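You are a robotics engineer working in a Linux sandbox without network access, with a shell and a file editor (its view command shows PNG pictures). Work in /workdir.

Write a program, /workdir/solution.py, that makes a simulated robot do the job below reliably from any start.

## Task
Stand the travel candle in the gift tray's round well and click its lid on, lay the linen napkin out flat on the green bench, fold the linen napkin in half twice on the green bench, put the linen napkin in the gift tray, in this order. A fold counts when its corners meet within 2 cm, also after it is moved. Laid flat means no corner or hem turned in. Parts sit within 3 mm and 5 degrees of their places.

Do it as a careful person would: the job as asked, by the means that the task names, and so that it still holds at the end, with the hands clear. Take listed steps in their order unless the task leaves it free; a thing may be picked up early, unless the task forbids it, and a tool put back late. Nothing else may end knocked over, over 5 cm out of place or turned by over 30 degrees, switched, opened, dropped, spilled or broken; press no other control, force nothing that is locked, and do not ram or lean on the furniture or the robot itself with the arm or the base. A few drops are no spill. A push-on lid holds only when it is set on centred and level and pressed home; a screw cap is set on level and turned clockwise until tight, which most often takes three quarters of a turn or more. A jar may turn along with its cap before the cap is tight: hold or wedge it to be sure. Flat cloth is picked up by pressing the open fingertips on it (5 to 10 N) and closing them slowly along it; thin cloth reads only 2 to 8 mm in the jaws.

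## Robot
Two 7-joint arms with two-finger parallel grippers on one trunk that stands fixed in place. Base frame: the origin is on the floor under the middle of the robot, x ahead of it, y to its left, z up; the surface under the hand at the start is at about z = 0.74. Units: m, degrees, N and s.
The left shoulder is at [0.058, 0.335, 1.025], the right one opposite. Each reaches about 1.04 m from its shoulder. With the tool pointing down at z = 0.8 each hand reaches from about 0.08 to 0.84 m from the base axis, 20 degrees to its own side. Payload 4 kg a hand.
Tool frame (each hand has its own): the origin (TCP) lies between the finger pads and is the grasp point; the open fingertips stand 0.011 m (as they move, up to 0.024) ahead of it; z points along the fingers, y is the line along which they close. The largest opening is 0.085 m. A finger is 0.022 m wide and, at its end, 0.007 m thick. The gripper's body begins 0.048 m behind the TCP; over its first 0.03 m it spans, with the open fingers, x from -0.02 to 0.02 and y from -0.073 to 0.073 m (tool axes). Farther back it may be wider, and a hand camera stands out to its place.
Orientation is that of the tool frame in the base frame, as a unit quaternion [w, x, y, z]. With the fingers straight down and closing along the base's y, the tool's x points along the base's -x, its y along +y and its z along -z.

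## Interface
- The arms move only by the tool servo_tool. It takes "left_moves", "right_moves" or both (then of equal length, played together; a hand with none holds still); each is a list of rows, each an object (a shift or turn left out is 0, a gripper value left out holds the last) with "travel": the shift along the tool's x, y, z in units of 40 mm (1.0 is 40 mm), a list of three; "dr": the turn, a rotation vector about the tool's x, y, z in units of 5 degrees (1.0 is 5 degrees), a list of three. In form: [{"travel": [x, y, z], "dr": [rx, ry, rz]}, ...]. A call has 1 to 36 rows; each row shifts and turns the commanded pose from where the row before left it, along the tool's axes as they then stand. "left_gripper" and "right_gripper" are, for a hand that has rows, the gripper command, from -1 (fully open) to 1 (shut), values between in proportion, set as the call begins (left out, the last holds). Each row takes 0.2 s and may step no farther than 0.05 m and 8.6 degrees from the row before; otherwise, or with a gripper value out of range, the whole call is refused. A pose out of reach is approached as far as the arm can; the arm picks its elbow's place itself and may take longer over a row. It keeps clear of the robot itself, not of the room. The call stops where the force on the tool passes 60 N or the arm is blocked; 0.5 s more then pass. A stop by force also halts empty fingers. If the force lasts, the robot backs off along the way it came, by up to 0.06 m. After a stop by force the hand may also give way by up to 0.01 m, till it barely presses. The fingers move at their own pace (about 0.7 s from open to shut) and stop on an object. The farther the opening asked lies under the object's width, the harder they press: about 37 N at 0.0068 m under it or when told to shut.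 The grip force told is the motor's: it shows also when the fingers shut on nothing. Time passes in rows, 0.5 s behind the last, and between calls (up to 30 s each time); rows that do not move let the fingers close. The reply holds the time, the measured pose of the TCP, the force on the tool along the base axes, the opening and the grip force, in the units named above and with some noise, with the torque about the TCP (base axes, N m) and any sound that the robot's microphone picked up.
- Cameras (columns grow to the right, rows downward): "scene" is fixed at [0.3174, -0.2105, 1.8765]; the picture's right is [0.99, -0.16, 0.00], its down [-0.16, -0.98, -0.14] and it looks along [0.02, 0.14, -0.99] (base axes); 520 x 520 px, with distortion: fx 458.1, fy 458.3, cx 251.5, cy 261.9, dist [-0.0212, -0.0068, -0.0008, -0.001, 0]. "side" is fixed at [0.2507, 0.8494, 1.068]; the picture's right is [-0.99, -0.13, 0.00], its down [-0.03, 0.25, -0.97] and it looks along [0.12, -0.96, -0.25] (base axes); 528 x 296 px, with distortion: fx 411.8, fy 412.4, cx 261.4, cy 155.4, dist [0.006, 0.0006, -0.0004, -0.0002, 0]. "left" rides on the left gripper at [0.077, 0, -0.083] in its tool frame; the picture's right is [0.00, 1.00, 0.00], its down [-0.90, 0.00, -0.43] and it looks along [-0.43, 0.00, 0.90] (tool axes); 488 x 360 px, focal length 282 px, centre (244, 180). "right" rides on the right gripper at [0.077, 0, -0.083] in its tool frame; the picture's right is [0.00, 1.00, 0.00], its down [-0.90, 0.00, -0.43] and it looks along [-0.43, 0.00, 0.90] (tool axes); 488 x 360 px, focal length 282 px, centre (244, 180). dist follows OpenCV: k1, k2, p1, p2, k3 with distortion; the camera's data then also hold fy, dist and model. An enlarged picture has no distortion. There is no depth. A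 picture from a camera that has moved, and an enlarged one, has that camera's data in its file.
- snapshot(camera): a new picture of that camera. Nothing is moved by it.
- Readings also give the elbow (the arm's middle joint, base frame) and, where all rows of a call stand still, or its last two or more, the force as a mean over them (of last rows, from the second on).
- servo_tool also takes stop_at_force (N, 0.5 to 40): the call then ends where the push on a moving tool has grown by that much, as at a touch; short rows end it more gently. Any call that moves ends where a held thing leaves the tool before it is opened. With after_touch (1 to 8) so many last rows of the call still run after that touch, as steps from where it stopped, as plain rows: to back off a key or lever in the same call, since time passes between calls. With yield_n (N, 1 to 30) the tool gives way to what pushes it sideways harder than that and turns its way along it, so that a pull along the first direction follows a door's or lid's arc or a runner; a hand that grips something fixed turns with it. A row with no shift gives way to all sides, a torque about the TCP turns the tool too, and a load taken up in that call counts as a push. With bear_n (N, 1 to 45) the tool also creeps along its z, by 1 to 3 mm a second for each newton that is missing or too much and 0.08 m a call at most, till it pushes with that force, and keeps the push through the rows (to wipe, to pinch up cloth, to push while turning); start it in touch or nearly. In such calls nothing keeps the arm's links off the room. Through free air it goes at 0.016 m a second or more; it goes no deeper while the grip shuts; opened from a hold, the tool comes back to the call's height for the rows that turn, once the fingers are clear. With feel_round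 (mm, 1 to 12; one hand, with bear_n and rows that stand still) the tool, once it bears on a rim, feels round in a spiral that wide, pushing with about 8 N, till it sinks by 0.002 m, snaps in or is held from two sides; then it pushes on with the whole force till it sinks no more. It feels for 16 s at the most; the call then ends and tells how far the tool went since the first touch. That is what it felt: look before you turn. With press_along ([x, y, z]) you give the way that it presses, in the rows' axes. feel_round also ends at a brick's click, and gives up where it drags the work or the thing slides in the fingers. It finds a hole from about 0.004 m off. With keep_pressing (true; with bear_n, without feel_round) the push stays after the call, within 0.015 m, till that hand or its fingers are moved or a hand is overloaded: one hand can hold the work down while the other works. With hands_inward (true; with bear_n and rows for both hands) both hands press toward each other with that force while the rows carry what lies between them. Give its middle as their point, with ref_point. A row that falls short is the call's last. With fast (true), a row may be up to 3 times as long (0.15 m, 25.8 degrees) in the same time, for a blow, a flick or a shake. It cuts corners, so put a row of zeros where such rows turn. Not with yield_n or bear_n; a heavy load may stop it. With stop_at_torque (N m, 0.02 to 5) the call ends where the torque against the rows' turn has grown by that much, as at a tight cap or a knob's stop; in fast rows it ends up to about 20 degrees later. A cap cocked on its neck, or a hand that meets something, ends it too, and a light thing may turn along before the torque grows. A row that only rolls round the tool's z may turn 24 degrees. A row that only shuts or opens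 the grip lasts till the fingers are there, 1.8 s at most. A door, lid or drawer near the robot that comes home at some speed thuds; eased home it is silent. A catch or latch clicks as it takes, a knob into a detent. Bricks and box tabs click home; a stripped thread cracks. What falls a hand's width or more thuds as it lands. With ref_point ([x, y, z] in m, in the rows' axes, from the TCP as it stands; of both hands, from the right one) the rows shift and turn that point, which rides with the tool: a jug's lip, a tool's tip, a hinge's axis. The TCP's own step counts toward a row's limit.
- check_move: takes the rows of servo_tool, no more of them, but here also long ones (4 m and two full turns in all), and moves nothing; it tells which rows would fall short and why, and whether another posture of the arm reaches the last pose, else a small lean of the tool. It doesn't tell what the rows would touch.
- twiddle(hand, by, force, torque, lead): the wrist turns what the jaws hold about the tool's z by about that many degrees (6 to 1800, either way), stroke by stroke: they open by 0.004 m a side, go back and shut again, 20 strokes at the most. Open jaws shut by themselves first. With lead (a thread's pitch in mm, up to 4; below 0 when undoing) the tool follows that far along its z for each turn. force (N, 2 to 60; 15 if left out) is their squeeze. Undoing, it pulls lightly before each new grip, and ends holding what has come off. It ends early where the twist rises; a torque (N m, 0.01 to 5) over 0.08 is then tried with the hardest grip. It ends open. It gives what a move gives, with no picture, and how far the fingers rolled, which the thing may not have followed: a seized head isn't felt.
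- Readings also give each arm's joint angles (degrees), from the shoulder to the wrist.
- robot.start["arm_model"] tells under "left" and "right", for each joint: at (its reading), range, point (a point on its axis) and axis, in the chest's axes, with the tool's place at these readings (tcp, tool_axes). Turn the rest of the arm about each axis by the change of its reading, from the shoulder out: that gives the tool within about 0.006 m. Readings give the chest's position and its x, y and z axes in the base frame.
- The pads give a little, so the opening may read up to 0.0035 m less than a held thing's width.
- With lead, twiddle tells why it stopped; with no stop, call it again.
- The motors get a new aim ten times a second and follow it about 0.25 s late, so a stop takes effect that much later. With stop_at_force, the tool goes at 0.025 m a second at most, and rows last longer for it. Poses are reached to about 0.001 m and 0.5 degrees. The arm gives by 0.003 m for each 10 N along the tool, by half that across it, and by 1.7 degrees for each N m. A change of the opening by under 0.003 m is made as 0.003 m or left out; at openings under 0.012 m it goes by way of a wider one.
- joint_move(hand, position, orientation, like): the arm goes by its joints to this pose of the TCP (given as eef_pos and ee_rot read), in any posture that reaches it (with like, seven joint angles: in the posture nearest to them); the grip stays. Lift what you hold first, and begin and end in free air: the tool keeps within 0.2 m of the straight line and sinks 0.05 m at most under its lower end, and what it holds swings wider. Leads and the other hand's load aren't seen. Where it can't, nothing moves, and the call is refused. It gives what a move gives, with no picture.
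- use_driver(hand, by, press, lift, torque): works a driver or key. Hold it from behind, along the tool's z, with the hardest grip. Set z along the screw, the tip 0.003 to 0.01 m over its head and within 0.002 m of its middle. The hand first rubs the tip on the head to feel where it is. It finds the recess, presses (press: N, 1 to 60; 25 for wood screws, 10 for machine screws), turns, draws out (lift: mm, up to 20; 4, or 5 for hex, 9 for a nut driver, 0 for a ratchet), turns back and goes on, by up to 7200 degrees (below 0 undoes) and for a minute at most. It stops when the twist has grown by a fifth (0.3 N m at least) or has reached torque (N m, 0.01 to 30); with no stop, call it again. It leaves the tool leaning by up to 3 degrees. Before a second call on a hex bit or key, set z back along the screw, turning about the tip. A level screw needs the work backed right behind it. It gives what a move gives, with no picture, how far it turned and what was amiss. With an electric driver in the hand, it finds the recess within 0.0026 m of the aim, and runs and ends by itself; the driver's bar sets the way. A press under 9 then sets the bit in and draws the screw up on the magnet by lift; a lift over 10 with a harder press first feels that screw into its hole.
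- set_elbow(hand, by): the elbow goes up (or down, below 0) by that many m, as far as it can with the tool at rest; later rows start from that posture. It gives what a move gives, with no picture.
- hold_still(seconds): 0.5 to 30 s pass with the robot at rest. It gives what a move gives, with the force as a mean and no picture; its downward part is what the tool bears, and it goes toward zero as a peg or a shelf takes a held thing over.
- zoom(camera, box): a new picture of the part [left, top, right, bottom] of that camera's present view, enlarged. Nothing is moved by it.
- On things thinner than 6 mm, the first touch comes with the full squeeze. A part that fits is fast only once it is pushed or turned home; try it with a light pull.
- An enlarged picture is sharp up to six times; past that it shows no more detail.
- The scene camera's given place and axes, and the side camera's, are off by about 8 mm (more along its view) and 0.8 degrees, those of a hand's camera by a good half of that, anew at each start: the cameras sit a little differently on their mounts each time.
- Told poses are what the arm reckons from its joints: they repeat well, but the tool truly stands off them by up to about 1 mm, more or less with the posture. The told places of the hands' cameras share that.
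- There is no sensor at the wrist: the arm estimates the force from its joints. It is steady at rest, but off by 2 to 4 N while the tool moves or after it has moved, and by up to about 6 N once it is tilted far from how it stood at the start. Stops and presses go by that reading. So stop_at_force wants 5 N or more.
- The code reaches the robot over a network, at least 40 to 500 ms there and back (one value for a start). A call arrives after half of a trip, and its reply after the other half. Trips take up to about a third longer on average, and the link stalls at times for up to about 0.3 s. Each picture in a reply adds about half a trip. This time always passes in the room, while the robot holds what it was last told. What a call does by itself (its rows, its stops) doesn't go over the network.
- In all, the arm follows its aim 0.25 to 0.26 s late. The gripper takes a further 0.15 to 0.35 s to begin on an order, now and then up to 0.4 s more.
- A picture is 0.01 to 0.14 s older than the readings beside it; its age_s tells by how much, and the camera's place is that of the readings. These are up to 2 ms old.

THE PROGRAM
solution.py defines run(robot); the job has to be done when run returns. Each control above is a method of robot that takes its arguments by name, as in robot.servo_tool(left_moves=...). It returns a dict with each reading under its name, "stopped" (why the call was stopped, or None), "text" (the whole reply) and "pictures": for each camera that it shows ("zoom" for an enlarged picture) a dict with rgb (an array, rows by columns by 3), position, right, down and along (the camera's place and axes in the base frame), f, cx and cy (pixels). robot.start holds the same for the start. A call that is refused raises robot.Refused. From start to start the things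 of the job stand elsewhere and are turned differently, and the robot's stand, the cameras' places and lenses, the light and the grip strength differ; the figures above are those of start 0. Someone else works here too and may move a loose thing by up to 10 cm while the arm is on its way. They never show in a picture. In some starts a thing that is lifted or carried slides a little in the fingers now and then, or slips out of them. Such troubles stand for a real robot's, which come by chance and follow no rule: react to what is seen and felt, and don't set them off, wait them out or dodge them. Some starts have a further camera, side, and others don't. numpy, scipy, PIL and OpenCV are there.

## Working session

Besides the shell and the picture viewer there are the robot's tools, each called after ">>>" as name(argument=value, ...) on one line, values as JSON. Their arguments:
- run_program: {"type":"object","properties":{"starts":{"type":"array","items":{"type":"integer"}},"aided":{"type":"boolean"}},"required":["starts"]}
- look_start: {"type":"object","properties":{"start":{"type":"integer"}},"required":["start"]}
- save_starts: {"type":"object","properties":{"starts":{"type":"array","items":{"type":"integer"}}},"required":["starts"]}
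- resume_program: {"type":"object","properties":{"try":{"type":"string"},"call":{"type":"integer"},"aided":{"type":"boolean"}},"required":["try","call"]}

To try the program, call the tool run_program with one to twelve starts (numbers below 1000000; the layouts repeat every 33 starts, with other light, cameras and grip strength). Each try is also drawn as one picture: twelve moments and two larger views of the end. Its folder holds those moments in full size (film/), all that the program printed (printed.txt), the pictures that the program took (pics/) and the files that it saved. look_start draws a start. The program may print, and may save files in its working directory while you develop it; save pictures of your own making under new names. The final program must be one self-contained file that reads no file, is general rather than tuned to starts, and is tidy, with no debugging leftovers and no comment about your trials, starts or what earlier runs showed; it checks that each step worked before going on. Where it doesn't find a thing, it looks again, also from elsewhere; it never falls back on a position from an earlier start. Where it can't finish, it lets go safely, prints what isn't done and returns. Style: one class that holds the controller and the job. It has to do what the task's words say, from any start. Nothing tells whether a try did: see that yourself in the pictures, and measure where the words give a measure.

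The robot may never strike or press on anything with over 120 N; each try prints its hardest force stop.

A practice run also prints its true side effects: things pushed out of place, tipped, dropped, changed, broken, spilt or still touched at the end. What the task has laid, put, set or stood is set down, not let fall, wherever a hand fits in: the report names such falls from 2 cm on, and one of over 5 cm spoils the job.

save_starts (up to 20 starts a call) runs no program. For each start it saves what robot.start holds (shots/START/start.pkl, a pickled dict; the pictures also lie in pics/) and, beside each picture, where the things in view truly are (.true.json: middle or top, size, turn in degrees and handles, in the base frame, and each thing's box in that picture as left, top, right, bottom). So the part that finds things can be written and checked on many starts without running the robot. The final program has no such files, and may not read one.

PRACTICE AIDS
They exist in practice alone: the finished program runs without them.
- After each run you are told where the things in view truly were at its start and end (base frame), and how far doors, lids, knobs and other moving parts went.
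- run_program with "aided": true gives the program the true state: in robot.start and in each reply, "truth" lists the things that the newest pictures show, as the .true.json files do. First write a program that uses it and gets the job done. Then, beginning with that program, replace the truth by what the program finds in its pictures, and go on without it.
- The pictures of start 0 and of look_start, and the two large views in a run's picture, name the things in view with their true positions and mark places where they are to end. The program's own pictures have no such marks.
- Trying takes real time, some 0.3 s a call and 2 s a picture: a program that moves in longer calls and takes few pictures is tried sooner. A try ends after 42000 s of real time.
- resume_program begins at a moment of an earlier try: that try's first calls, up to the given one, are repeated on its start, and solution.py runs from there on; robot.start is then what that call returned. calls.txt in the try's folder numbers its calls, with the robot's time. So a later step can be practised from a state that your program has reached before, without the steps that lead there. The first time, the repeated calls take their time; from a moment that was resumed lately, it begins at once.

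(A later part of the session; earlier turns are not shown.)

```bash
cd /workdir; cat an27.py; cat pk.py; cat st.py; for f in runs/014_*; do echo "== $f"; grep -E "^    " $f/log.txt | sed -n '/FLAT/,$p' | cut -c1-110 | tr '\n' ';' | sed 's/    //g' | cut -c1-900; echo; done
```

```text
import re,glob,ast,sys,numpy as np
for f in sorted(glob.glob(f'runs/{sys.argv[1]}*/log.txt')):
    c=None;st=None;P={}
    for l in open(f):
        m=re.search(r'nap (\[\[.*\]\]) open ([\d.]+)',l)
        if m: c=np.array(ast.literal_eval(m[1]))
        if l.startswith('#'):
            n=int(l.split()[0][1:])
            for h,p in re.findall(r'\| ([lr]) (\[.*?\])',l): P[h]=np.array(ast.literal_eval(p))
        if l.startswith('    FLAT'):
            near, far = np.argsort(c[:, 0])[:2], np.argsort(c[:, 0])[2:]
            near, far = near[np.argsort(-c[near, 1])], far[np.argsort(-c[far, 1])]
            order=[near[0], far[0], far[1], near[1]]
        if l.startswith('    FOLD2'): st=1; c0=c[order]; lifted=None
        if st==1 and l.startswith('    W lifted'): st=2; W=l.split()[2:]
        elif st==2 and m: lifted=c[order]-P['r']; st=3
        if st and l.startswith('    STATE'):
            d=c[order]; mid=d.mean(0)
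            print(f[14:17],n,l.split(' a0')[0][10:].ljust(15),'lifted y',*(['%4.0f'%abs(v) for v in lifted[:,1]*1e3]+['x']+['%4.0f'%v for v in lifted[:,0]*1e3] if lifted is not None else []),
              '| laid x',*('%4.0f'%v for v in (d[:,0]-mid[0])*1e3),'y',*('%4.0f'%v for v in (d[:,1]-mid[1])*1e3),'z',*('%2.0f'%v for v in d[:,2]*1e3-741))
            st=None
import sys
from cv import *
from st import groups
# pk.py cols w run:from:to  -- all hand snapshots between two call numbers
items=[]
for a in sys.argv[3:]:
    run,lo,hi=a.split(':')[:3]; C=load(run); G=groups(run,C); see={k for g in G for k in g}
    for k in range(int(lo),min(int(hi)+1,len(C))):
        if C[k][0]=='snapshot' and C[k][1]['camera'] in HANDS:
            if k in see:
                g=[g for g in G if g[0]==k]
                if g: t,im=draw(run,C,g[0],marks=lambda *a:''); items.append((t,cv2.copyMakeBorder(cv2.resize(im,(360,360)),0,0,64,64,0)))
                continue
            h=C[k][1]['camera']; b=C[k][2]
            im=pic(C,k)['rgb']; im=np.clip(im*(230/np.percentile(im,99.5)),0,255).astype(np.uint8)
            items.append((f"{run.split('start')[1]}#{k} {h[0]}",im))
sheet(items,int(sys.argv[1]),int(sys.argv[2]))
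from cv import *
# st.py cols width runs... : all napkin looks of the runs
def groups(run,C):
    out=[]
    for word in ('SEE','TAIL'):
        for n in mark(run,word):
            ks=[k for k in range(n,max(n-6,0),-1) if C[k][0]=='snapshot' and C[k][1]['camera'] in HANDS][:2 if word=='SEE' else 1]
            out.append(ks[::-1])
    return sorted(out)
if __name__=='__main__':
    items=[]
    for a in sys.argv[3:]:
        run,_,sl=a.partition(':'); C=load(run); G=groups(run,C)
        if sl: G=eval('G['+sl.replace('-',':',1).replace('m','-')+']')
        items+=[draw(run,C,g) for g in G]
    sheet(items,int(sys.argv[1]),int(sys.argv[2]))
== runs/014_start10

== runs/014_start11
FLAT ;W scoop 0.0023 0.0032;SEE;STATE [170, 352] h22 a0.055 0.5 top31 [28, 30];LOOSE 0;FOLDS 1;W scoop 0.0017;SEE;STATE [184, 276] h92 a0.037 0.34 top37 [22, 42, 31];FOLDS 0;W 0.0035;SEE;STATE [142, 329] h55 a0.033 0.31 top47 [141, 64, 63];CHOICE 2.9667 1.8465 (0, np.False_);LAY 0;W 0.0032 0.0;EMPTY;SEE;STATE [140, 316] h56 a0.033 0.31 top41 [140, 59, 68];CHOICE 2.4352 1.2858 (0, np.False_);LAY 0;W 0.0067 0.0035;half 0.1091;SEE;STATE [149, 301] h66 a0.032 0.3 top45 [57, 52];CHOICE 1.9908 1.2248 (0, np.False_);LAY 2;W 0.002 0.0043;half 0.1303;SEE;STATE [233, 329] h85 a0.050 0.45 top26 [97];CHOICE 3.0901 2.3262 (0, np.True_);LAY 0;W 0.0023 0.0035;half 0.1895;SEE;STATE [261, 343] h130 a0.060 0.53 top37 [134];CHOICE 5.0015 4.2152 (-1, np.False_);LAY 0;W 0.0023 0.0023;half 0.1564;SEE;STATE [334, 341] h17 a0.107 0.94 top18 [];DRAW 1;SEE;STATE [338, 342] h11 a0.111 0.98 top12 [];IRON right 0.01

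== runs/014_start12
FLAT ;W 0.0019 0.0019;SEE;STATE [171, 339] h7 a0.056 0.52 top10 [3, 6];LOOSE 1;FOLDS 1;W scoop 0.0025;SEE;STATE [172, 177] h20 a0.027 0.26 top46 [39, 41, 49, 5, 31, 29];LOOSE 0;FOLDS 2;W scoop 0.0065;TRAY [175, 262] h62 a0.035 0.4 top49 [33, 17] False [0.16, 0.1151];W 0.0028;SEE;STATE [145, 304] h67 a0.033 0.32 top46 [69, 49];FOLDS 0;CHOICE 3.4187 2.5623 (0, np.True_);LAY 0;W 0.0025 0.0019;half 0.1008;SEE;STATE [187, 322] h61 a0.044 0.4 top35 [141, 111];CHOICE 3.7385 3.0492 (0, np.True_);LAY 0;W 0.0025 0.0019;half 0.2313;SEE;SEE;STATE [192, 379] h128 a0.042 0.39 top38 [128, 51, 92];CHOICE 3.0767 2.1343 (0, np.False_);LAY 2;W 0.0019 0.0028;half 0.1286;SEE;STATE [285, 333] h27 a0.090 0.81 top24 [];DRAW -1;SEE;STATE [286, 338] h22 a0.092 0.83 top23 [];IRON right 0.0619;IRON right 0.059;IRON right 0.0553;IRON right 0.0562;IRON left 0.0548;IRON left 0.0549;IRON left 0.0557;IRON left 0.0557;SE

== runs/014_start13

== runs/014_start14
FLAT ;W scoop 0.0 0.0041;SEE;STATE [329, 335] h10 a0.106 0.95 top10 [];FOLDS 0;

== runs/014_start15
FLAT ;W scoop 0.0017 0.0019;SEE;STATE [173, 339] h13 a0.055 0.5 top17 [4, 23];LOOSE 1;FOLDS 1;W scoop 0.0031;SEE;STATE [176, 277] h83 a0.034 0.32 top41 [56, 35, 23];FOLDS 0;W 0.0053;SEE;STATE [189, 348] h44 a0.053 0.49 top34 [55, 120];CHOICE 4.0432 2.9364 (1, np.False_);LAY 0;W 0.0019 0.0024;half 0.1446;SEE;STATE [311, 311] h140 a0.062 0.57 top34 [];CHOICE 3.5852 2.8637 (1, np.False_);LAY 0;W 0.0036 0.0019;half 0.1384;SEE;STATE [290, 333] h130 a0.065 0.59 top29 [];CHOICE 3.088 2.1771 (-1, np.True_);LAY 2;W 0.0024 0.0024;LOST;SEE;STATE [167, 370] h75 a0.041 0.39 top38 [143, 62];CHOICE 3.5688 2.6791 (0, np.False_);LAY 0;W 0.0024 0.0024;half 0.2011;SEE;STATE [238, 378] h127 a0.054 0.48 top31 [61];CHOICE 4.1502 3.4031 (-1, np.False_);LAY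 0;W 0.0029 0.0019;half 0.1308;SEE;STATE [316, 335] h48 a0.093 0.83 top30 [];CHOICE 4.5177 3.5798 (-1, np.False_);LAY 0;W 0.0031 0.0024;half 0.1622;SEE;STATE

== runs/014_start16
FLAT ;W scoop 0.002 0.0024;SEE;STATE [161, 341] h12 a0.052 0.48 top24 [40, 59];LOOSE 1;FOLDS 1;W scoop 0.0015;SEE;STATE [197, 241] h74 a0.032 0.3 top35 [21, 40, 27];FOLDS 0;

== runs/014_start17
FLAT ;W scoop 0.0015 0.0012;SEE;STATE [174, 339] h14 a0.054 0.5 top17 [23, 92];LOOSE 1;FOLDS 1;W scoop 0.0015;SEE;STATE [194, 261] h81 a0.037 0.35 top36 [60, 51, 89];FOLDS 0;W 0.0015;SEE;STATE [188, 429] h141 a0.046 0.45 top34 [82];CHOICE 3.9712 3.0433 (0, np.True_);LAY 0;W 0.0021 0.0021;half 0.0813;SEE;STATE [280, 285] h78 a0.059 0.53 top32 [123, 84];CHOICE 3.3075 2.5939 (-1, np.True_);LAY 0;W 0.0027 0.0021;half 0.1121;SEE;STATE [306, 337] h76 a0.091 0.82 top27 [];CHOICE 4.248 3.535 (1, np.True_);LAY 0;W 0.0021 0.0045;half 0.1632;SEE;STATE [324, 340] h26 a0.101 0.9 top27 [];CHOICE 4.4649 3.1885 (-1, np.False_);LAY 0;W 0.0024 0.0021;half 0.1351;SEE;STATE [333, 335] h40 a0.103 0.91 top23 [];CHOICE 4.7827 4.095 (1, np.True_);LAY 2;W 0.0021 0.0021;half 0.1524;SEE;STATE [329, 340] h20 a0.108 0.96 top12 [];DRAW -1;SEE;STATE [337, 339] h20 a0.111 0.99 top8 [];Traceback (most recent call last):

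== runs/014_start18
FLAT ;W 0.0026 0.0023;SEE;STATE [173, 341] h8 a0.056 0.51 top13 [4, 2];LOOSE 1;FOLDS 1;W scoop 0.0023;SEE;STATE [174, 178] h22 a0.028 0.25 top34 [34, 34, 26, 2, 27, 26];LOOSE 0;FOLDS 2;W scoop 0.0059;SEE;STATE [175, 178] h22 a0.027 0.26 top34 [29, 31, 21, 2, 26, 26];LOOSE 0;FOLDS 2;W scoop 0.005;TRAY [177, 240] h64 a0.032 0.41 top33 [19, 5] False [0.16, 0.114];

== runs/014_start19
FLAT ;W 0.0024 0.0024;SEE;STATE [172, 341] h7 a0.057 0.53 top15 [18, 9];LOOSE 1;FOLDS 1;W scoop 0.0075;SEE;STATE [195, 240] h78 a0.033 0.31 top29 [28, 22, 42];FOLDS 0;

== runs/014_start20
FLAT ;W scoop 0.0037 0.0044;SEE;STATE [264, 337] h97 a0.063 0.57 top31 [];FOLDS 0;

== runs/014_start21
FLAT ;W 0.0024 0.0024;SEE;STATE [175, 336] h10 a0.055 0.5 top16 [4, 2];LOOSE 1;FOLDS 1;W scoop 0.0024;SEE;STATE [185, 283] h93 a0.038 0.36 top28 [4, 20, 24];FOLDS 0;W 0.0045;SEE;STATE [191, 299] h88 a0.042 0.4 top49 [147, 14];CHOICE 3.1809 2.4007 (0, np.True_);LAY 0;W 0.0021 0.0021;half 0.0922;SEE;STATE [239, 320] h58 a0.067 0.61 top33 [];CHOICE 4.4955 3.7953 (-1, np.True_);LAY 0;W 0.0021 0.0021;half 0.154;SEE;STATE [329, 331] h46 a0.098 0.87 top21 [];CHOICE 4.3176 3.5977 (1, np.True_);LAY 0;W 0.0024 0.0021;half 0.1568;SEE;STATE [333, 337] h18 a0.109 0.98 top15 [];DRAW -1;SEE;STATE [336, 338] h7 a0.111 1.0 top11 [];FLAT ;W 0.0024 0.0024;SEE;STATE [172, 337] h17 a0.055 0.5 top24 [3, 7];LOOSE 0;FOLDS 1;W scoop 0.0015;SEE;STATE [195, 280] h88 a0.038 0.36 top31 [7, 31, 24];FOLDS 0;
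```

```bash
cd /workdir; python an27.py 023; python an27.py 017; python an27.py 019; python an27.py 021;  grep -h RESULT runs/022_*/log.txt | sort | cut -c1-150
```

```text
892 381 [169, 185] h20  lifted y  118  116  129  117 x  -15  -13   18   13 | laid x   -6   -6   -7   17 y  -12  -10   13    8 z  8  2  0  0
893 399 [170, 174] h16  lifted y  109  127  121  122 x  -13  -13  -10  -15 | laid x    6  -16    8    0 y    5    4   -3   -5 z 14  0  1  0
894 211 [185, 188] h29  lifted y  118  139  132  117 x  -18  -12   -8  -16 | laid x   13  -14  -11   11 y  -15   -9   16    8 z  0  4  0  0
894 360 [171, 185] h20  lifted y  118  120  130  115 x  -14  -14   -1   -3 | laid x    4    3  -20   14 y   -5   -5   13   -3 z 11  6  0  3
896 376 [188, 190] h36  lifted y  116  144  113  112 x    2   10  -17  -18 | laid x    5  -28    7   16 y   12   21  -14  -18 z 11  1  0  0
898 249 [175, 178] h12  lifted y  137  132  124  106 x  -12   -5  -12  -20 | laid x   -8  -11   -6   26 y    0    9   -2   -8 z  1  0  0  0
899 302 [181, 182] h30  lifted y  119  132  134  112 x    8   -3    5   -0 | laid x    6  -12  -10   16 y  -13    2   14   -3 z 17  0  0  0
903 345 [171, 174] h29  lifted y  133  133  133  130 x   -1    1   -5   -8 | laid x   -2  -12  -11   24 y    3   -1    3   -4 z 17  7  0  0
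903 518 [169, 179] h16  lifted y  120  123  133  136 x  -17  -15   -4   -3 | laid x    1   -6   -9   13 y   -3    3   10   -8 z  2  0  1  0
908 245 [173, 185] h14  lifted y  124  130  133  120 x  -16   -9   -1  -11 | laid x    9  -10   -7    9 y   -7    8    4   -5 z  4  0  0  0
908 548 [172, 191] h19  lifted y  118  132  131  115 x  -12   -4   -6  -12 | laid x    8  -15  -14   22 y   -7    7    3   -3 z  4  0  1  0
911 404 [195, 254] h80  lifted y | laid x    7  -47  -27   68 y  -38   74   46  -82 z  0  7  2  3
912 276 [179, 182] h16  lifted y  117  132  130  116 x  -19   -7   -8  -15 | laid x    9  -13   -7   12 y   -7    5    5   -1 z  0  0  0  0
917 297 [181, 184] h28  lifted y  121  137  118  120 x   -5    1  -14  -16 | laid x    2  -23    6   15 y    6   11   -3  -12 z  0  0  2  0
917 466 [186, 188] h29  lifted y | laid x    8  -20  -22   35 y  -60   62   54  -56 z  0  2  2  0
919 386 [173, 176] h20  lifted y  118  133  115  115 x   -3    5  -17  -22 | laid x   -8  -26   14   21 y    7    2    9  -19 z  1  0  1  0
32/ 226 [181, 212] h44  lifted y | laid x   18  -23  -20   27 y  -66   50   80  -66 z  0 10  0  0
32/ 364 [225, 234] h86  lifted y | laid x   35  -27  -50   43 y  -90   95   93  -97 z  3  1 -2  0
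32/ 666 [195, 210] h46  lifted y | laid x   20  -16  -23   18 y  -44   16   58  -30 z  0  0  0  1
67/ 400 [171, 339] h8   lifted y | laid x   -6   -1    4    1 y  165  170 -166 -169 z  0  0  0  6
67/ 409 [172, 339] h8   lifted y | laid x   -6   -1    4    1 y  165  170 -166 -169 z  0  0  0  6
67/ 490 [171, 342] h8   lifted y | laid x   -1    2    1   -2 y  171  167 -170 -167 z  6  0  5  6
67/ 499 [171, 342] h6   lifted y | laid x   -1    2    1   -2 y  171  167 -170 -167 z  6  0  5  6
68/ 248 [210, 234] h66  lifted y | laid x   25  -25  -27   28 y  -69   66   63  -61 z  1  0  0  0
68/ 426 [208, 246] h85  lifted y | laid x    8  -64   47   10 y  -86  115   71 -101 z  0 -1 -1  2
68/ 531 [174, 180] h20  lifted y | laid x    3   -8   -3    7 y   -5    6    3   -4 z  5  2  2  0
70/ 241 [172, 196] h31  lifted y | laid x  -13  -12    9   17 y   10   17  -19   -8 z  0  0  2  1
70/ 652 [218, 232] h68  lifted y | laid x   48   -7  -51   12 y  -44   56   79  -92 z  0  0  3  2
73/ 511 [164, 173] h8   lifted y | laid x  -14  -13  -11   36 y  -10   -7   -4   21 z  7  0  0  4
78/ 239 [218, 230] h64  lifted y | laid x    1  -72   69    2 y  -54   60   40  -46 z  0  1  0  0
78/ 355 [172, 174] h9   lifted y | laid x    2   -5   -3    6 y    3    0    2   -5 z  2  0  0  0
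83/ 202 [226, 227] h69  lifted y | laid x   32  -29  -39   38 y  -94   88   75  -68 z  6  0  0  7
84/ 259 [200, 219] h53  lifted y | laid x   24  -25  -23   24 y  -46   45   49  -47 z  1  0  0  0
89/ 235 [171, 171] h8   lifted y | laid x   -4   -9   -2   15 y   -2    3    2   -2 z  2  0  0  0
89/ 409 [175, 175] h20  lifted y | laid x    0   -6   -4   10 y   -4  -10   13    2 z  6  0  0  0
89/ 523 [174, 177] h11  lifted y | laid x    4   -6   -6    7 y   -6    2    2    2 z  8  7  2  0
90/ 210 [171, 171] h8   lifted y | laid x    6   -2   -5    1 y   -3    1    3   -0 z  2  0  0  0
90/ 387 [219, 261] h96  lifted y | laid x   31  -32  -27   27 y -104   54  140  -90 z  3  0  0  0
90/ 544 [202, 215] h55  lifted y | laid x   36  -28  -29   20 y  -55   42   46  -34 z  0  8  0  0
90/ 689 [203, 228] h60  lifted y | laid x   31  -27  -32   26 y  -53   60   50  -57 z 18  3  2  6
94/ 296 [174, 341] h9   lifted y | laid x   -4   -1    3    4 y  168  166 -167 -166 z  2  1  0  3
94/ 305 [173, 341] h10  lifted y | laid x   -4   -1    3    4 y  168  166 -167 -166 z  2  1  0  3
96/ 222 [227, 259] h103 lifted y | laid x   35  -37  -39   42 y -100  139   61 -100 z  0  0  0  0
96/ 378 [211, 213] h50  lifted y | laid x   23  -23  -21   22 y  -56   18   63  -24 z  0  0  5  0
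96/ 642 [208, 222] h60  lifted y | laid x   29  -33  -29   32 y  -56   53   62  -59 z  4  0  1  0
    RESULT 0.0/0.046/12/0.012 k0 W 1.5 46.6 | before 168 170 166 167 | after 163 172 152 151 | gaps  3  5 10  7
    RESULT 0.0/0.046/12/0.012 k0 W 1.6 1.9 | before 168 164 170 162 | after 134 145 139 126 | gaps  5 21 14 23
    RESULT 0.0/0.046/12/0.012 k0 W 1.6 1.9 | before 168 168 171 164 | after 134 160 166 131 | gaps  3 17 29 41
    RESULT 0.0/0.046/12/0.012 k0 W 1.9 3.5 | before 172 167 169 160 | after 138 133 131 100 | gaps  5 10  6 32
    RESULT 0.0/0.046/12/0.012 k0 W 2.0 2.4 | before 166 170 167 169 | after 138 172 142 134 | gaps  4  3 40  8
    RESULT 0.0/0.046/12/0.012 k0 W 2.2 2.2 | before 163 172 166 168 | after 127 136 131 132 | gaps 11  5 11  4
    RESULT 0.0/0.046/12/0.012 k0 W 2.4 1.9 | before 168 169 167 161 | after 113 132 145 127 | gaps  3 14 23 22
    RESULT 0.0/0.046/12/0.012 k0 W 2.4 2.0 | before 159 169 168 168 | after 131 141 139 132 | gaps 10  1 11  7
    RESULT 0.0/0.046/12/0.012 k0 W 2.4 2.0 | before 168 166 169 167 | after 131 146 138 136 | gaps  2  2 23  2
    RESULT 0.0/0.046/12/0.012 k0 W 2.4 2.0 | before 169 168 167 163 | after 137 155 132 128 | gaps  4  5 23  5
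    RESULT 0.0/0.046/12/0.012 k0 W 2.4 2.0 | before 170 164 171 151 | after 135 150 141 121 | gaps  8 22 25 22
    RESULT 0.0/0.046/12/0.012 k0 W 2.4 2.4 | before 164 170 165 172 | after 128 135 129 135 | gaps  6  7  8  6
    RESULT 0.0/0.046/12/0.012 k0 W 2.4 2.4 | before 167 167 170 168 | after 120 131 134 131 | gaps  1  5 14  6
    RESULT 0.0/0.046/12/0.012 k0 W 2.4 2.4 | before 168 170 166 169 | after 112 133 132 132 | gaps  2  4 22  3
    RESULT 0.0/0.046/12/0.012 k0 W 2.7 2.0 | before 168 166 169 161 | after 133 141 139 129 | gaps  2 17 13 17
    RESULT 0.0/0.046/12/0.012 k0 W 2.7 2.4 | before 169 167 171 167 | after 112 132 137 133 | gaps  4  4 26  4
    RESULT 0.0/0.046/12/0.012 k0 W 2.7 3.2 | before 169 166 171 166 | after 133 132 135 107 | gaps  4  6  3 29
    RESULT 0.0/0.046/12/0.012 k0 W 2.8 2.0 | before 169 167 170 168 | after 119 136 139 136 | gaps  4  2 24  3
    RESULT 0.0/0.046/12/0.012 k0 W 3.2 2.0 | before 162 171 164 170 | after 125 140 129 134 | gaps 14  6 20  5
    RESULT 0.0/0.046/12/0.012 k0 W 3.2 2.0 | before 165 173 166 170 | after 138 163 148 140 | gaps 11  5 29 17
    RESULT 0.0/0.046/12/0.012 k0 W 3.2 2.4 | before 166 169 168 169 | after 134 137 134 131 | gaps  3  1  3  3
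    RESULT 0.0/0.046/12/0.012 k0 W 3.2 2.4 | before 168 166 171 160 | after 130 132 136 115 | gaps  7 16  5 24
    RESULT 0.0/0.046/12/0.012 k0 W 3.2 3.2 | before 170 164 171 167 | after 132 130 133 103 | gaps  7  5  7 31
    RESULT 0.0/0.046/12/0.012 k0 W 3.5 1.9 | before 170 166 171 167 | after 135 140 145 136 | gaps  5  5  7 10
    RESULT 0.0/0.046/12/0.012 k0 W 3.6 2.0 | before 166 172 166 167 | after 137 157 132 132 | gaps  6  3 22  4
    RESULT 0.0/0.046/12/0.012 k0 W 3.7 3.1 | before 163 167 171 170 | after 132 134 134 133 | gaps  4  2  3  1
    RESULT 0.0/0.046/12/0.012 k0 W 4.0 1.9 | before 168 167 171 166 | after 130 147 141 132 | gaps  6  6 23 10
    RESULT 0.0/0.046/12/0.012 k0 W 4.1 2.2 | before 165 171 165 170 | after 115 134 132 124 | gaps  8  5 22 13
    RESULT 0.0/0.046/12/0.012 k0 W 4.1 4.1 | before 167 166 169 168 | after 132 132 132 123 | gaps  5  2  5 11
    RESULT 0.0/0.046/12/0.012 k0 W 4.3 2.4 | before 168 168 169 164 | after 133 138 136 131 | gaps  5  5  8  5
    RESULT 0.0/0.046/12/0.012 k1 W 1.9 3.5 | before 152 166 169 162 | after 120 136 126 117 | gaps 14 17 16 16
    RESULT 0.0/0.046/12/0.012 k1 W 2.4 3.2 | before 162 170 165 169 | after 115 133 133 130 | gaps 10  4 18  6
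    RESULT 0.0/0.046/12/0.012 k1 W 2.7 1.9 | before 166 169 167 160 | after 134 152 139 131 | gaps 11  8 28  8
    RESULT 0.0/0.046/12/0.012 k1 W 4.1 3.2 | before 166 169 166 168 | after 113 129 133 135 | gaps  4  3 17  2
    RESULT 0.0/0.046/12/0.012 k10 W 2.7 3.5 | before 168 169 166 160 | after 132 132 130  99 | gaps  2 13  2 33
    RESULT 0.0/0.046/12/0.012 k14 W 1.9 2.4 | before 165 161 162 161 | after 136 133 133 103 | gaps 10  5  8 30
    RESULT 0.0/0.046/12/0.012 k16 W 4.1 3.2 | before 168 168 165 158 | after 131 134 127 111 | gaps  3 14  4 20
    RESULT 0.0/0.046/12/0.012 k2 W 1.6 1.9 | before 166 164 165 167 | after 139 146 150 133 | gaps  4 13  7 28
    RESULT 0.0/0.046/12/0.012 k2 W 13.6 2.0 | before 165 166 165 169 | after 136 140 146 137 | gaps  2  4  6 10
    RESULT 0.0/0.046/12/0.012 k2 W 2.0 3.2 | before 161 168 163 165 | after 104 130 131 131 | gaps  7  2 27  1
    RESULT 0.0/0.046/12/0.012 k2 W 2.2 3.3 | before 164 162 157 163 | after 111 133 133 134 | gaps  6  6 22  2
    RESULT 0.0/0.046/12/0.012 k2 W 2.4 1.9 | before 163 155 164 155 | after 131 145 147 136 | gaps 11  9 15 12
    RESULT 0.0/0.046/12/0.012 k2 W 2.4 11.6 | before 151 171 165 155 | after 119 141 136 128 | gaps 26 17 26 17
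    RESULT 0.0/0.046/12/0.012 k2 W 2.4 2.8 | before 169 166 163 160 | after 137 135 130 112 | gaps  3  3  2 19
    RESULT 0.0/0.046/12/0.012 k2 W 2.7 1.9 | before 169 167 169 164 | after 134 136 141 133 | gaps  6 21  6 19
    RESULT 0.0/0.046/12/0.012 k2 W 2.7 2.7 | before 158 170 162 169 | after 112 130 135 136 | gaps 19  8 22  3
    RESULT 0.0/0.046/12/0.012 k2 W 2.7 2.7 | before 160 169 164 172 | after 115 124 130 132 | gaps 20  8 16  5
    RESULT 0.0/0.046/12/0.012 k2 W 2.7 3.6 | before 166 166 168 168 | after 134 135 134 132 | gaps  6 11  8  9
    RESULT 0.0/0.046/12/0.012 k2 W 2.8 2.0 | before 160 169 166 165 | after 135 146 144 132 | gaps 11  8 13 17
    RESULT 0.0/0.046/12/0.012 k2 W 2.8 2.0 | before 161 168 159 168 | after 128 150 125 132 | gaps  8 13 24 10
    RESULT 0.0/0.046/12/0.012 k2 W 2.8 3.2 | before 161 170 166 170 | after  88 123 130 132 | gaps 13  4 38  3
    RESULT 0.0/0.046/12/0.012 k2 W 2.8 3.2 | before 169 162 168 161 | after 133 130 132 111 | gaps  7  7  5 21
    RESULT 0.0/0.046/12/0.012 k2 W 2.8 4.1 | before 166 164 163 161 | after 117 117 117 115 | gaps  6  4  9  4
    RESULT 0.0/0.046/12/0.012 k2 W 3.0 2.2 | before 164 171 165 170 | after 139 153 145 135 | gaps  8  5 17 13
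    RESULT 0.0/0.046/12/0.012 k2 W 3.1 3.1 | before 164 170 163 170 | after 114 134 133 130 | gaps 17  7 29  6
    RESULT 0.0/0.046/12/0.012 k2 W 3.2 4.0 | before 148 167 157 164 | after 104 129 130 135 | gaps 21  7 27  5
    RESULT 0.0/0.046/12/0.012 k2 W 3.2 4.1 | before 161 162 168 161 | after 135 134 134 118 | gaps  4 18  2 27
    RESULT 0.0/0.046/12/0.012 k2 W 3.5 2.4 | before 161 165 158 164 | after 132 139 129 128 | gaps 20  7 22  4
    RESULT 0.0/0.046/12/0.012 k2 W 3.5 2.7 | before 162 169 167 166 | after 120 133 133 113 | gaps 17  9 18 21
    RESULT 0.0/0.046/12/0.012 k2 W 4.1 12.4 | before 166 167 166 156 | after 139 141 130 121 | gaps  7 13  7 11
    RESULT 0.0/0.046/12/0.012 k2 W 4.1 3.7 | before 146 166 163 169 | after 111 134 133 134 | gaps 20  7 23  5
    RESULT 0.0/0.046/12/0.012 k2 W 4.8 1.9 | before 163 162 165 147 | after 136 143 143 133 | gaps  2 19  8 10
    RESULT 0.0/0.046/12/0.012 k20 W 2.4 46.4 | before 169 164 167 155 | after 165 160 162 152 | gaps  8 15  8 13
    RESULT 0.0/0.046/12/0.012 k22 W 2.7 3.5 | before 170 160 167 159 | after 132 131 130 112 | gaps 10 14  6 23
    RESULT 0.0/0.046/12/0.012 k3 W 3.2 2.8 | before 145 153 143 138 | after 112 130 114 101 | gaps  8  6 19 16
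    RESULT 0.0/0.046/12/0.012 k4 W 3.2 2.4 | before 165 166 164 164 | after 137 136 136 130 | gaps  2 12  2 14
    RESULT 0.0/0.046/12/0.012 k6 W 2.8 4.1 | before 160 168 163 167 | after 113 133 130 132 | gaps  8  5 21  4
    RESULT 0.0/0.046/12/0.012 k8 W 1.9 11.1 | before 137 162 162 147 | after 115 141 128 117 | gaps 26 19 26 14
    RESULT 0.0/0.046/12/0.012 k8 W 2.4 1.9 | before 165 162 164 160 | after 137 134 139 135 | gaps 12  9 10  7
    RESULT 0.0/0.046/12/0.012 k8 W 2.4 2.9 | before 164 167 167 151 | after 111 132 130 113 | gaps  4 17 25 17
    RESULT 0.0/0.046/12/0.012 k8 W 2.7 2.4 | before 168 161 172 162 | after 108 115 145 132 | gaps  7 26  7 28
    RESULT 0.0/0.046/12/0.012 k8 W 3.1 2.7 | before 157 172 164 172 | after 111 127 129 132 | gaps 30  9 24  4
    RESULT 0.035/0.046/18/0.012 k0 W 1.4 3.1 | before 165 167 168 168 | after 137 144 139 134 | gaps  4  8  8 13
    RESULT 0.035/0.046/18/0.012 k0 W 1.5 2.0 | before 168 166 168 156 | after 113 128 156 133 | gaps  5 18 16 26
    RESULT 0.035/0.046/18/0.012 k0 W 1.5 3.3 | before 172 164 171 165 | after 138 137 137 113 | gaps 10 10 13 30
    RESULT 0.035/0.046/18/0.012 k0 W 1.6 2.8 | before 163 173 166 168 | after 108 130 137 134 | gaps 14  5 24  8
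    RESULT 0.035/0.046/18/0.012 k0 W 1.7 2.0 | before 166 167 171 167 | after 109 131 146 136 | gaps  5  5 30 10
    RESULT 0.035/0.046/18/0.012 k0 W 1.9 2.4 | before 166 168 168 165 | after 128 145 146 138 | gaps  2  3 23  8
    RESULT 0.035/0.046/18/0.012 k0 W 1.9 2.7 | before 166 168 170 168 | after 136 137 140 132 | gaps  2 25  2 26
    RESULT 0.035/0.046/18/0.012 k0 W 1.9 3.0 | before 167 171 166 169 | after 120 138 135 136 | gaps  5  5 19  4
    RESULT 0.035/0.046/18/0.012 k0 W 1.9 3.2 | before 165 166 168 171 | after 134 135 137 133 | gaps  6 18  5 16
    RESULT 0.035/0.046/18/0.012 k0 W 1.9 3.2 | before 166 169 169 166 | after 131 136 131 112 | gaps  3  5  5 19
    RESULT 0.035/0.046/18/0.012 k0 W 2.0 2.4 | before 164 169 164 169 | after 129 139 136 137 | gaps  5  7 10  3
    RESULT 0.035/0.046/18/0.012 k0 W 2.0 2.4 | before 168 167 170 153 | after 106 135 140 116 | gaps  2 25 35 30
    RESULT 0.035/0.046/18/0.012 k0 W 2.0 2.8 | before 165 166 169 169 | after 119 130 127 126 | gaps  2  1 12  1
    RESULT 0.035/0.046/18/0.012 k0 W 2.2 1.9 | before 168 172 167 169 | after 140 147 132 134 | gaps  6  3  8  2
    RESULT 0.035/0.046/18/0.012 k0 W 2.2 3.0 | before 164 172 165 170 | after 113 134 134 138 | gaps  9  6 22  5
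    RESULT 0.035/0.046/18/0.012 k0 W 2.4 1.9 | before 163 170 167 168 | after 135 150 143 132 | gaps  7  2 15 14
    RESULT 0.035/0.046/18/0.012 k0 W 2.4 1.9 | before 167 167 168 166 | after 139 142 138 136 | gaps  1  4  3  3
    RESULT 0.035/0.046/18/0.012 k0 W 2.4 2.4 | before 166 168 167 170 | after 123 132 135 138 | gaps  3  4 11  5
< truncated lines 136-358 >
... 119 134 115 115 | gaps 13  9 19  1
    RESULT 0.065/0.038/8/0.016 k1 W 2.4 2.9 | before 160 161 171 169 | after 119 132 133 121 | gaps  1  5 17 14
    RESULT 0.065/0.038/8/0.016 k1 W 2.4 2.9 | before 165 166 167 164 | after 112 117 120 116 | gaps  1  5  5  5
    RESULT 0.065/0.038/8/0.016 k1 W 2.4 3.2 | before 165 167 162 151 | after 111 114 119 108 | gaps  3 11  3 11
    RESULT 0.065/0.038/8/0.016 k1 W 2.4 4.1 | before 161 170 164 171 | after 120 129 135 136 | gaps 19  7 19  2
    RESULT 0.065/0.038/8/0.016 k1 W 2.4 4.1 | before 169 170 162 161 | after 121 120 121 118 | gaps 10  2  8  4
    RESULT 0.065/0.038/8/0.016 k1 W 2.7 2.4 | before 160 166 168 160 | after 134 148 143 133 | gaps 17 11 23 10
    RESULT 0.065/0.038/8/0.016 k1 W 2.7 2.4 | before 168 169 169 168 | after 121 125 115 114 | gaps  2  2  5  1
    RESULT 0.065/0.038/8/0.016 k1 W 2.7 2.4 | before 171 165 167 154 | after 120 127 133 117 | gaps  9 17  8 19
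    RESULT 0.065/0.038/8/0.016 k1 W 2.7 2.7 | before 157 171 159 166 | after 113 127 122 128 | gaps 14  8 13  8
    RESULT 0.065/0.038/8/0.016 k1 W 2.8 2.4 | before 167 170 164 162 | after 104 126 127 119 | gaps  6 11 23 14
    RESULT 0.065/0.038/8/0.016 k1 W 2.8 2.8 | before 164 170 165 167 | after 112 133 116 116 | gaps 12  3 23  3
    RESULT 0.065/0.038/8/0.016 k1 W 2.8 37.9 | before 160 167 168 168 | after 158 166 148 148 | gaps  7  1  8  1
    RESULT 0.065/0.038/8/0.016 k1 W 3.0 1.9 | before 167 170 161 164 | after 124 142 137 137 | gaps  4  4 18  1
    RESULT 0.065/0.038/8/0.016 k1 W 3.1 38.1 | before 154 170 167 165 | after 155 165 157 154 | gaps 26  2 23  4
    RESULT 0.065/0.038/8/0.016 k1 W 3.2 10.5 | before 169 166 165 165 | after 139 140 130 120 | gaps  6  9  5 21
    RESULT 0.065/0.038/8/0.016 k1 W 3.2 11.6 | before 162 163 168 164 | after 139 144 135 124 | gaps  6 10  6 19
    RESULT 0.065/0.038/8/0.016 k1 W 3.2 2.4 | before 165 168 166 159 | after 120 126 128 107 | gaps  3  9  6 30
    RESULT 0.065/0.038/8/0.016 k1 W 3.2 2.4 | before 166 163 168 164 | after 120 127 131 116 | gaps  6  8 15 16
    RESULT 0.065/0.038/8/0.016 k1 W 3.2 2.7 | before 152 173 157 154 | after 109 124 117 103 | gaps 30 21 25 26
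    RESULT 0.065/0.038/8/0.016 k1 W 3.2 2.8 | before 154 165 164 151 | after 118 139 118 107 | gaps 12 18 26 17
    RESULT 0.065/0.038/8/0.016 k1 W 3.2 3.2 | before 161 167 162 167 | after 113 118 114 116 | gaps 21  8 21  5
    RESULT 0.065/0.038/8/0.016 k1 W 3.2 38.4 | before 166 163 169 164 | after 155 152 155 151 | gaps  4  6  3  5
    RESULT 0.065/0.038/8/0.016 k1 W 3.2 38.4 | before 166 168 168 170 | after 150 152 140 141 | gaps  5  2  5  3
    RESULT 0.065/0.038/8/0.016 k1 W 3.2 9.2 | before 159 168 169 161 | after 129 145 139 125 | gaps 10  9 22 16
    RESULT 0.065/0.038/8/0.016 k1 W 3.5 3.2 | before 168 163 171 164 | after 122 121 124 115 | gaps  5 24  3 28
    RESULT 0.065/0.038/8/0.016 k1 W 3.5 3.5 | before 162 165 171 168 | after 116 118 122 121 | gaps  5  5  5  3
    RESULT 0.065/0.038/8/0.016 k1 W 3.6 2.8 | before 165 161 167 166 | after 116 118 121 119 | gaps  4  1  4  2
    RESULT 0.065/0.038/8/0.016 k1 W 3.6 2.8 | before 168 164 163 163 | after 121 119 130 118 | gaps  4  3  2 12
    RESULT 0.065/0.038/8/0.016 k1 W 3.7 2.4 | before 161 169 165 170 | after 123 131 122 125 | gaps 11  5 12  2
    RESULT 0.065/0.038/8/0.016 k1 W 3.7 2.7 | before 156 169 166 173 | after 101 126 113 116 | gaps 14  9 26  6
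    RESULT 0.065/0.038/8/0.016 k1 W 3.7 3.0 | before 167 171 164 168 | after 118 131 122 122 | gaps  9 10 15 10
    RESULT 0.065/0.038/8/0.016 k1 W 4.0 3.2 | before 167 161 164 163 | after 116 116 120 123 | gaps  6  3  1  4
    RESULT 0.065/0.038/8/0.016 k1 W 4.1 2.7 | before 161 164 168 167 | after 117 120 118 116 | gaps  4 10  4  4
    RESULT 0.065/0.038/8/0.016 k13 W 1.9 38.3 | before 165 161 166 159 | after 151 149 152 147 | gaps 11 10  8  9
    RESULT 0.065/0.038/8/0.016 k15 W 3.2 2.7 | before 168 168 162 158 | after 115 117 129 115 | gaps  3 13  4 19
    RESULT 0.065/0.038/8/0.016 k19 W 1.9 2.7 | before 167 166 165 152 | after 135 136 130 113 | gaps  7 15  7 19
    RESULT 0.065/0.038/8/0.016 k2 W 2.4 4.4 | before 166 169 159 165 | after  96 111 101  96 | gaps  3  9 15  6
    RESULT 0.065/0.038/8/0.016 k21 W 4.3 38.1 | before 170 168 165 157 | after 159 157 153 146 | gaps  3 15  2 14
    RESULT 0.065/0.038/8/0.016 k3 W 2.7 1.9 | before 169 168 165 158 | after 133 133 129 118 | gaps  2 15  2 17
    RESULT 0.065/0.038/8/0.016 k3 W 2.7 2.4 | before 129 168 168 170 | after  78 121 123 117 | gaps 45  5 46 11
    RESULT 0.065/0.038/8/0.016 k4 W 2.9 3.2 | before 160 173 160 173 | after 117 132 121 117 | gaps 25 13 25  7
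    RESULT 0.065/0.038/8/0.016 k5 W 2.4 2.4 | before 147 166 164 151 | after 101 116 110  87 | gaps 25 23 21 28
    RESULT 0.065/0.038/8/0.016 k5 W 2.4 37.9 | before 155 167 166 165 | after 150 161 149 147 | gaps 12  3 12  5
    RESULT 0.065/0.038/8/0.016 k5 W 2.7 2.4 | before 164 164 168 164 | after 121 122 122 108 | gaps 11  7  7 17
    RESULT 0.065/0.038/8/0.016 k5 W 3.2 2.7 | before 154 171 160 153 | after  91 110 105  93 | gaps 34 17 32 22
    RESULT 0.065/0.038/8/0.016 k5 W 3.3 3.0 | before 161 164 170 157 | after  99 114 108  92 | gaps  5 23 15 23
    RESULT 0.065/0.038/8/0.016 k5 W 4.1 2.4 | before 165 167 170 166 | after 116 118 112 105 | gaps  8  6  5  8
    RESULT 0.065/0.038/8/0.016 k7 W 1.9 2.2 | before 163 164 167 166 | after 101 139 114  97 | gaps  7  4 38 20
    RESULT 0.065/0.038/8/0.016 k7 W 2.4 2.8 | before 164 168 162 166 | after 112 116 109 109 | gaps 12  4 10  1
    RESULT 0.065/0.038/8/0.016 k7 W 2.8 2.8 | before 167 168 161 160 | after 116 116 113 106 | gaps  1  2  1 11
    RESULT 0.065/0.038/8/0.016 k7 W 3.5 9.9 | before 170 167 167 157 | after 132 137 131 114 | gaps  3 11  5 18
    RESULT 0.065/0.038/8/0.016 k7 W 4.1 9.5 | before 160 172 162 170 | after 120 141 137 138 | gaps 20  8 33  4
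    RESULT 0.065/0.038/8/0.016 k7 W 4.3 38.1 | before 167 164 161 156 | after 152 151 148 145 | gaps  8  9  7  9
    RESULT 0.065/0.038/8/0.016 k7 W 4.4 3.1 | before 164 155 170 167 | after 121 119 130 116 | gaps  9 16  2 27
    RESULT 0.065/0.038/8/0.016 k9 W 2.7 2.7 | before 169 170 164 158 | after 140 141 127 107 | gaps  7 13  3 25
    RESULT 0.065/0.046/8/0.012 k0 W 2.4 2.7 | before 166 169 167 169 | after 117 120 115 117 | gaps  4  3  4  3
    RESULT 0.065/0.046/8/0.012 k0 W 2.7 2.7 | before 167 168 166 170 | after 120 132 120 120 | gaps  5  6 17  7
    RESULT 0.065/0.046/8/0.012 k0 W 2.8 3.2 | before 167 172 165 167 | after 118 129 128 118 | gaps  5  2 12 15
    RESULT 0.065/0.046/8/0.012 k0 W 2.9 3.5 | before 170 168 168 166 | after 122 122 121 118 | gaps  4  4  1  4
    RESULT 0.065/0.046/8/0.012 k0 W 3.6 2.7 | before 166 165 168 164 | after 117 115 128 119 | gaps  2  4  2 10
    RESULT 0.065/0.046/8/0.012 k1 W 1.9 2.7 | before 168 163 171 161 | after 113 128 139 119 | gaps  5 16 18 23
    RESULT 0.065/0.046/8/0.012 k1 W 2.0 3.2 | before 164 168 158 161 | after 125 135 115 115 | gaps  8  4 13  1
    RESULT 0.065/0.046/8/0.012 k1 W 2.2 3.0 | before 167 172 164 167 | after 118 130 118  83 | gaps 11  3 17 43
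    RESULT 0.065/0.046/8/0.012 k1 W 2.2 3.3 | before 159 173 164 167 | after  92 102 114 112 | gaps 18  4 14  2
    RESULT 0.065/0.046/8/0.012 k1 W 2.4 2.7 | before 165 166 167 168 | after 117 124 127 122 | gaps  4  6  9  9
    RESULT 0.065/0.046/8/0.012 k1 W 2.4 45.9 | before 155 172 163 168 | after 145 156 151 156 | gaps 28 11 25 13
    RESULT 0.065/0.046/8/0.012 k1 W 2.8 3.2 | before 158 167 166 167 | after  92 109 111 100 | gaps 14  1 28 11
    RESULT 0.065/0.046/8/0.012 k1 W 2.9 4.0 | before 166 168 167 158 | after 112 114 117 111 | gaps  9 12  7  7
    RESULT 0.065/0.046/8/0.012 k1 W 3.1 2.7 | before 160 168 169 163 | after 109 114 122 114 | gaps 11 10  6 14
    RESULT 0.065/0.046/8/0.012 k1 W 3.2 2.7 | before 171 165 167 160 | after 134 135 130 118 | gaps  8 15  1 17
    RESULT 0.065/0.046/8/0.012 k1 W 3.2 3.5 | before 167 169 166 167 | after 118 121 119 117 | gaps  2  3  3  3
    RESULT 0.065/0.046/8/0.012 k1 W 3.5 2.4 | before 165 167 170 164 | after 115 122 122 113 | gaps 12 12 14 14
    RESULT 0.065/0.046/8/0.012 k1 W 4.1 2.7 | before 132 167 168 166 | after  90 135 137 134 | gaps 44 11 48 10
    RESULT 0.065/0.046/8/0.012 k1 W 4.5 2.4 | before 157 165 169 161 | after  99 109 120 113 | gaps 11 17 11 14
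    RESULT 0.065/0.046/8/0.012 k11 W 2.7 46.4 | before 167 163 164 160 | after 155 153 150 147 | gaps  9  7  8  7
    RESULT 0.065/0.046/8/0.012 k11 W 4.0 2.4 | before 161 169 165 160 | after 117 119 114  92 | gaps 12  5  8 23
    RESULT 0.065/0.046/8/0.012 k13 W 3.2 10.8 | before 164 172 160 151 | after 134 143 133 123 | gaps 14 16 13 16
    RESULT 0.065/0.046/8/0.012 k17 W 1.9 2.7 | before 166 160 165 146 | after 124 122 129 105 | gaps 11 21  9 26
    RESULT 0.065/0.046/8/0.012 k19 W 4.3 3.2 | before 168 169 164 155 | after 115 116 129 116 | gaps  4 16  4 18
    RESULT 0.065/0.046/8/0.012 k2 W 1.9 2.9 | before 158 165 165 167 | after 115 124 116 116 | gaps 22  9 24  6
    RESULT 0.065/0.046/8/0.012 k2 W 2.0 46.4 | before 157 171 166 148 | after 147 164 155 135 | gaps 26 19 29 21
    RESULT 0.065/0.046/8/0.012 k2 W 2.4 2.8 | before 165 167 165 147 | after 111 116 117  93 | gaps  7 19 11 26
    RESULT 0.065/0.046/8/0.012 k2 W 2.8 2.8 | before 167 167 166 157 | after 115 118 121  99 | gaps  8  9 10 22
    RESULT 0.065/0.046/8/0.012 k2 W 3.2 2.7 | before 170 166 168 160 | after 120 119 122 109 | gaps  5 10  3 14
    RESULT 0.065/0.046/8/0.012 k2 W 4.0 2.4 | before 167 165 171 162 | after 117 116 121 100 | gaps  4 12  2 24
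    RESULT 0.065/0.046/8/0.012 k23 W 0.0 1.6 | before 167 165 166 155 | after 144 147 141 109 | gaps  7 13  8 38
    RESULT 0.065/0.046/8/0.012 k3 W 1.6 2.4 | before 152 163 161 145 | after  71 109 127  97 | gaps 14 25 40 35
    RESULT 0.065/0.046/8/0.012 k3 W 2.2 3.0 | before 153 168 168 165 | after 118 135 125  97 | gaps 16  7 19 40
    RESULT 0.065/0.046/8/0.012 k3 W 2.4 2.7 | before 152 166 169 161 | after 110 116 113  99 | gaps 23  8 16 14
    RESULT 0.065/0.046/8/0.012 k3 W 2.4 2.8 | before 159 171 165 165 | after  90 113 101  94 | gaps 18  1 32  7
    RESULT 0.065/0.046/8/0.012 k3 W 2.4 2.8 | before 161 165 169 158 | after  88 107 108  96 | gaps  4 14 19 16
    RESULT 0.065/0.046/8/0.012 k3 W 2.4 2.8 | before 161 171 163 168 | after 106 120 121 121 | gaps 15  5 17  1
    RESULT 0.065/0.046/8/0.012 k3 W 2.4 3.2 | before 164 166 166 168 | after 116 119 118 120 | gaps  3  2  3  2
    RESULT 0.065/0.046/8/0.012 k3 W 2.4 3.2 | before 169 162 168 155 | after 123 120 108  93 | gaps  7 14  8 15
    RESULT 0.065/0.046/8/0.012 k3 W 2.7 2.7 | before 163 163 167 156 | after 119 119 116  92 | gaps  2 12  2 25
    RESULT 0.065/0.046/8/0.012 k3 W 2.7 2.7 | before 164 164 170 158 | after 114 118 112  95 | gaps  1 19  4 23
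    RESULT 0.065/0.046/8/0.012 k3 W 2.7 3.2 | before 168 165 168 169 | after 117 114 117 111 | gaps  4  2  3  6
    RESULT 0.065/0.046/8/0.012 k3 W 2.7 46.1 | before 158 170 163 149 | after 157 163 147 129 | gaps 29 22 27 22
    RESULT 0.065/0.046/8/0.012 k3 W 2.8 2.8 | before 157 169 164 165 | after  93 113 119 119 | gaps 19  5 24  4
    RESULT 0.065/0.046/8/0.012 k3 W 2.8 3.2 | before 158 171 163 167 | after 103 118 118 114 | gaps 13  4 17  5
    RESULT 0.065/0.046/8/0.012 k3 W 2.9 3.2 | before 160 163 170 157 | after 120 123 126 114 | gaps  5 20  4 18
    RESULT 0.065/0.046/8/0.012 k3 W 3.0 3.0 | before 165 166 168 165 | after 117 121 125 116 | gaps  3  7  6 13
    RESULT 0.065/0.046/8/0.012 k3 W 3.0 3.0 | before 165 170 163 166 | after 118 125 118 113 | gaps  5  4  7 10
    RESULT 0.065/0.046/8/0.012 k3 W 3.2 2.7 | before 158 166 169 161 | after  98 112 111  99 | gaps 14 16 21 19
    RESULT 0.065/0.046/8/0.012 k3 W 3.2 46.4 | before 167 167 170 156 | after 156 155 155 144 | gaps  7 15  5 12
    RESULT 0.065/0.046/8/0.012 k3 W 3.5 2.7 | before 163 168 167 162 | after 119 134 133 120 | gaps 12  8 24 16
    RESULT 0.065/0.046/8/0.012 k3 W 3.5 3.2 | before 161 169 167 172 | after 114 117 119 118 | gaps 13  6  9  3
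    RESULT 0.065/0.046/8/0.012 k3 W 3.6 2.4 | before 164 166 168 164 | after 118 135 136 119 | gaps  5 10 17 21
    RESULT 0.065/0.046/8/0.012 k3 W 4.1 11.6 | before 167 161 173 154 | after 125 131 147 115 | gaps  9 22 16 37
    RESULT 0.065/0.046/8/0.012 k3 W 4.1 2.7 | before 164 169 168 151 | after 114 118 115  97 | gaps  8 18  5 19
    RESULT 0.065/0.046/8/0.012 k3 W 4.1 3.6 | before 167 168 168 168 | after 120 123 120 120 | gaps  2  1  3  2
    RESULT 0.065/0.046/8/0.012 k4 W 2.7 3.2 | before 161 163 166 165 | after 116 120 122 120 | gaps  2  5  4  5
    RESULT 0.065/0.046/8/0.012 k5 W 1.9 3.0 | before 161 171 165 170 | after 102 134 120 116 | gaps 11  5 32  7
    RESULT 0.065/0.046/8/0.012 k5 W 1.9 3.2 | before 160 158 166 160 | after 114 131 136 121 | gaps  2 19 17 29
    RESULT 0.065/0.046/8/0.012 k5 W 1.9 3.2 | before 168 162 168 159 | after 116 117 131 111 | gaps  7  9  2 20
    RESULT 0.065/0.046/8/0.012 k5 W 1.9 45.9 | before 163 169 165 160 | after 154 160 155 150 | gaps 14  5 11  5
    RESULT 0.065/0.046/8/0.012 k5 W 2.0 46.3 | before 170 168 164 148 | after 156 158 151 144 | gaps  5 17  3  8
    RESULT 0.065/0.046/8/0.012 k5 W 2.2 3.7 | before 157 167 163 166 | after 100 111 116 117 | gaps 12  3 12  1
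    RESULT 0.065/0.046/8/0.012 k5 W 2.4 2.8 | before 151 166 165 168 | after 107 118 116 117 | gaps 15  3 11  3
    RESULT 0.065/0.046/8/0.012 k5 W 2.4 2.8 | before 152 170 166 162 | after 116 132 119 117 | gaps 24  6 21  3
    RESULT 0.065/0.046/8/0.012 k5 W 2.4 2.8 | before 160 169 164 163 | after 118 137 117 115 | gaps 10  4 22  3
    RESULT 0.065/0.046/8/0.012 k5 W 2.4 3.7 | before 153 167 169 150 | after 103 118 117  93 | gaps 23 20 23 25
    RESULT 0.065/0.046/8/0.012 k5 W 2.4 46.3 | before 154 168 162 152 | after 144 158 149 138 | gaps 17 17 19 18
    RESULT 0.065/0.046/8/0.012 k5 W 2.7 46.4 | before 168 164 166 156 | after 159 157 153 147 | gaps  9 13  5 12
    RESULT 0.065/0.046/8/0.012 k5 W 3.1 46.2 | before 146 160 173 157 | after 140 153 158 148 | gaps 14 30 14 28
    RESULT 0.065/0.046/8/0.012 k5 W 3.2 2.7 | before 154 170 164 165 | after 107 116 121 117 | gaps 23  6 12  6
    RESULT 0.065/0.046/8/0.012 k5 W 3.2 2.7 | before 157 168 167 158 | after 115 122 121 107 | gaps 17 11 12 17
    RESULT 0.065/0.046/8/0.012 k5 W 3.2 3.2 | before 156 168 165 168 | after 107 115 122 118 | gaps 16  4 13  4
    RESULT 0.065/0.046/8/0.012 k5 W 3.2 3.2 | before 168 170 164 164 | after 107 113  98  99 | gaps  5  5  7  4
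    RESULT 0.065/0.046/8/0.012 k5 W 3.2 46.3 | before 154 167 166 157 | after 148 157 157 151 | gaps 19  9 18  7
    RESULT 0.065/0.046/8/0.012 k5 W 4.1 2.7 | before 161 168 166 165 | after 116 133 117 116 | gaps  9  4 25  3
    RESULT 0.065/0.046/8/0.012 k7 W 2.7 3.2 | before 156 169 162 149 | after 113 123 123 104 | gaps 16 17 14 24
    RESULT 0.065/0.046/8/0.012 k9 W 2.4 2.4 | before 153 167 168 167 | after 102 122 121 114 | gaps 15  4 20  8
```

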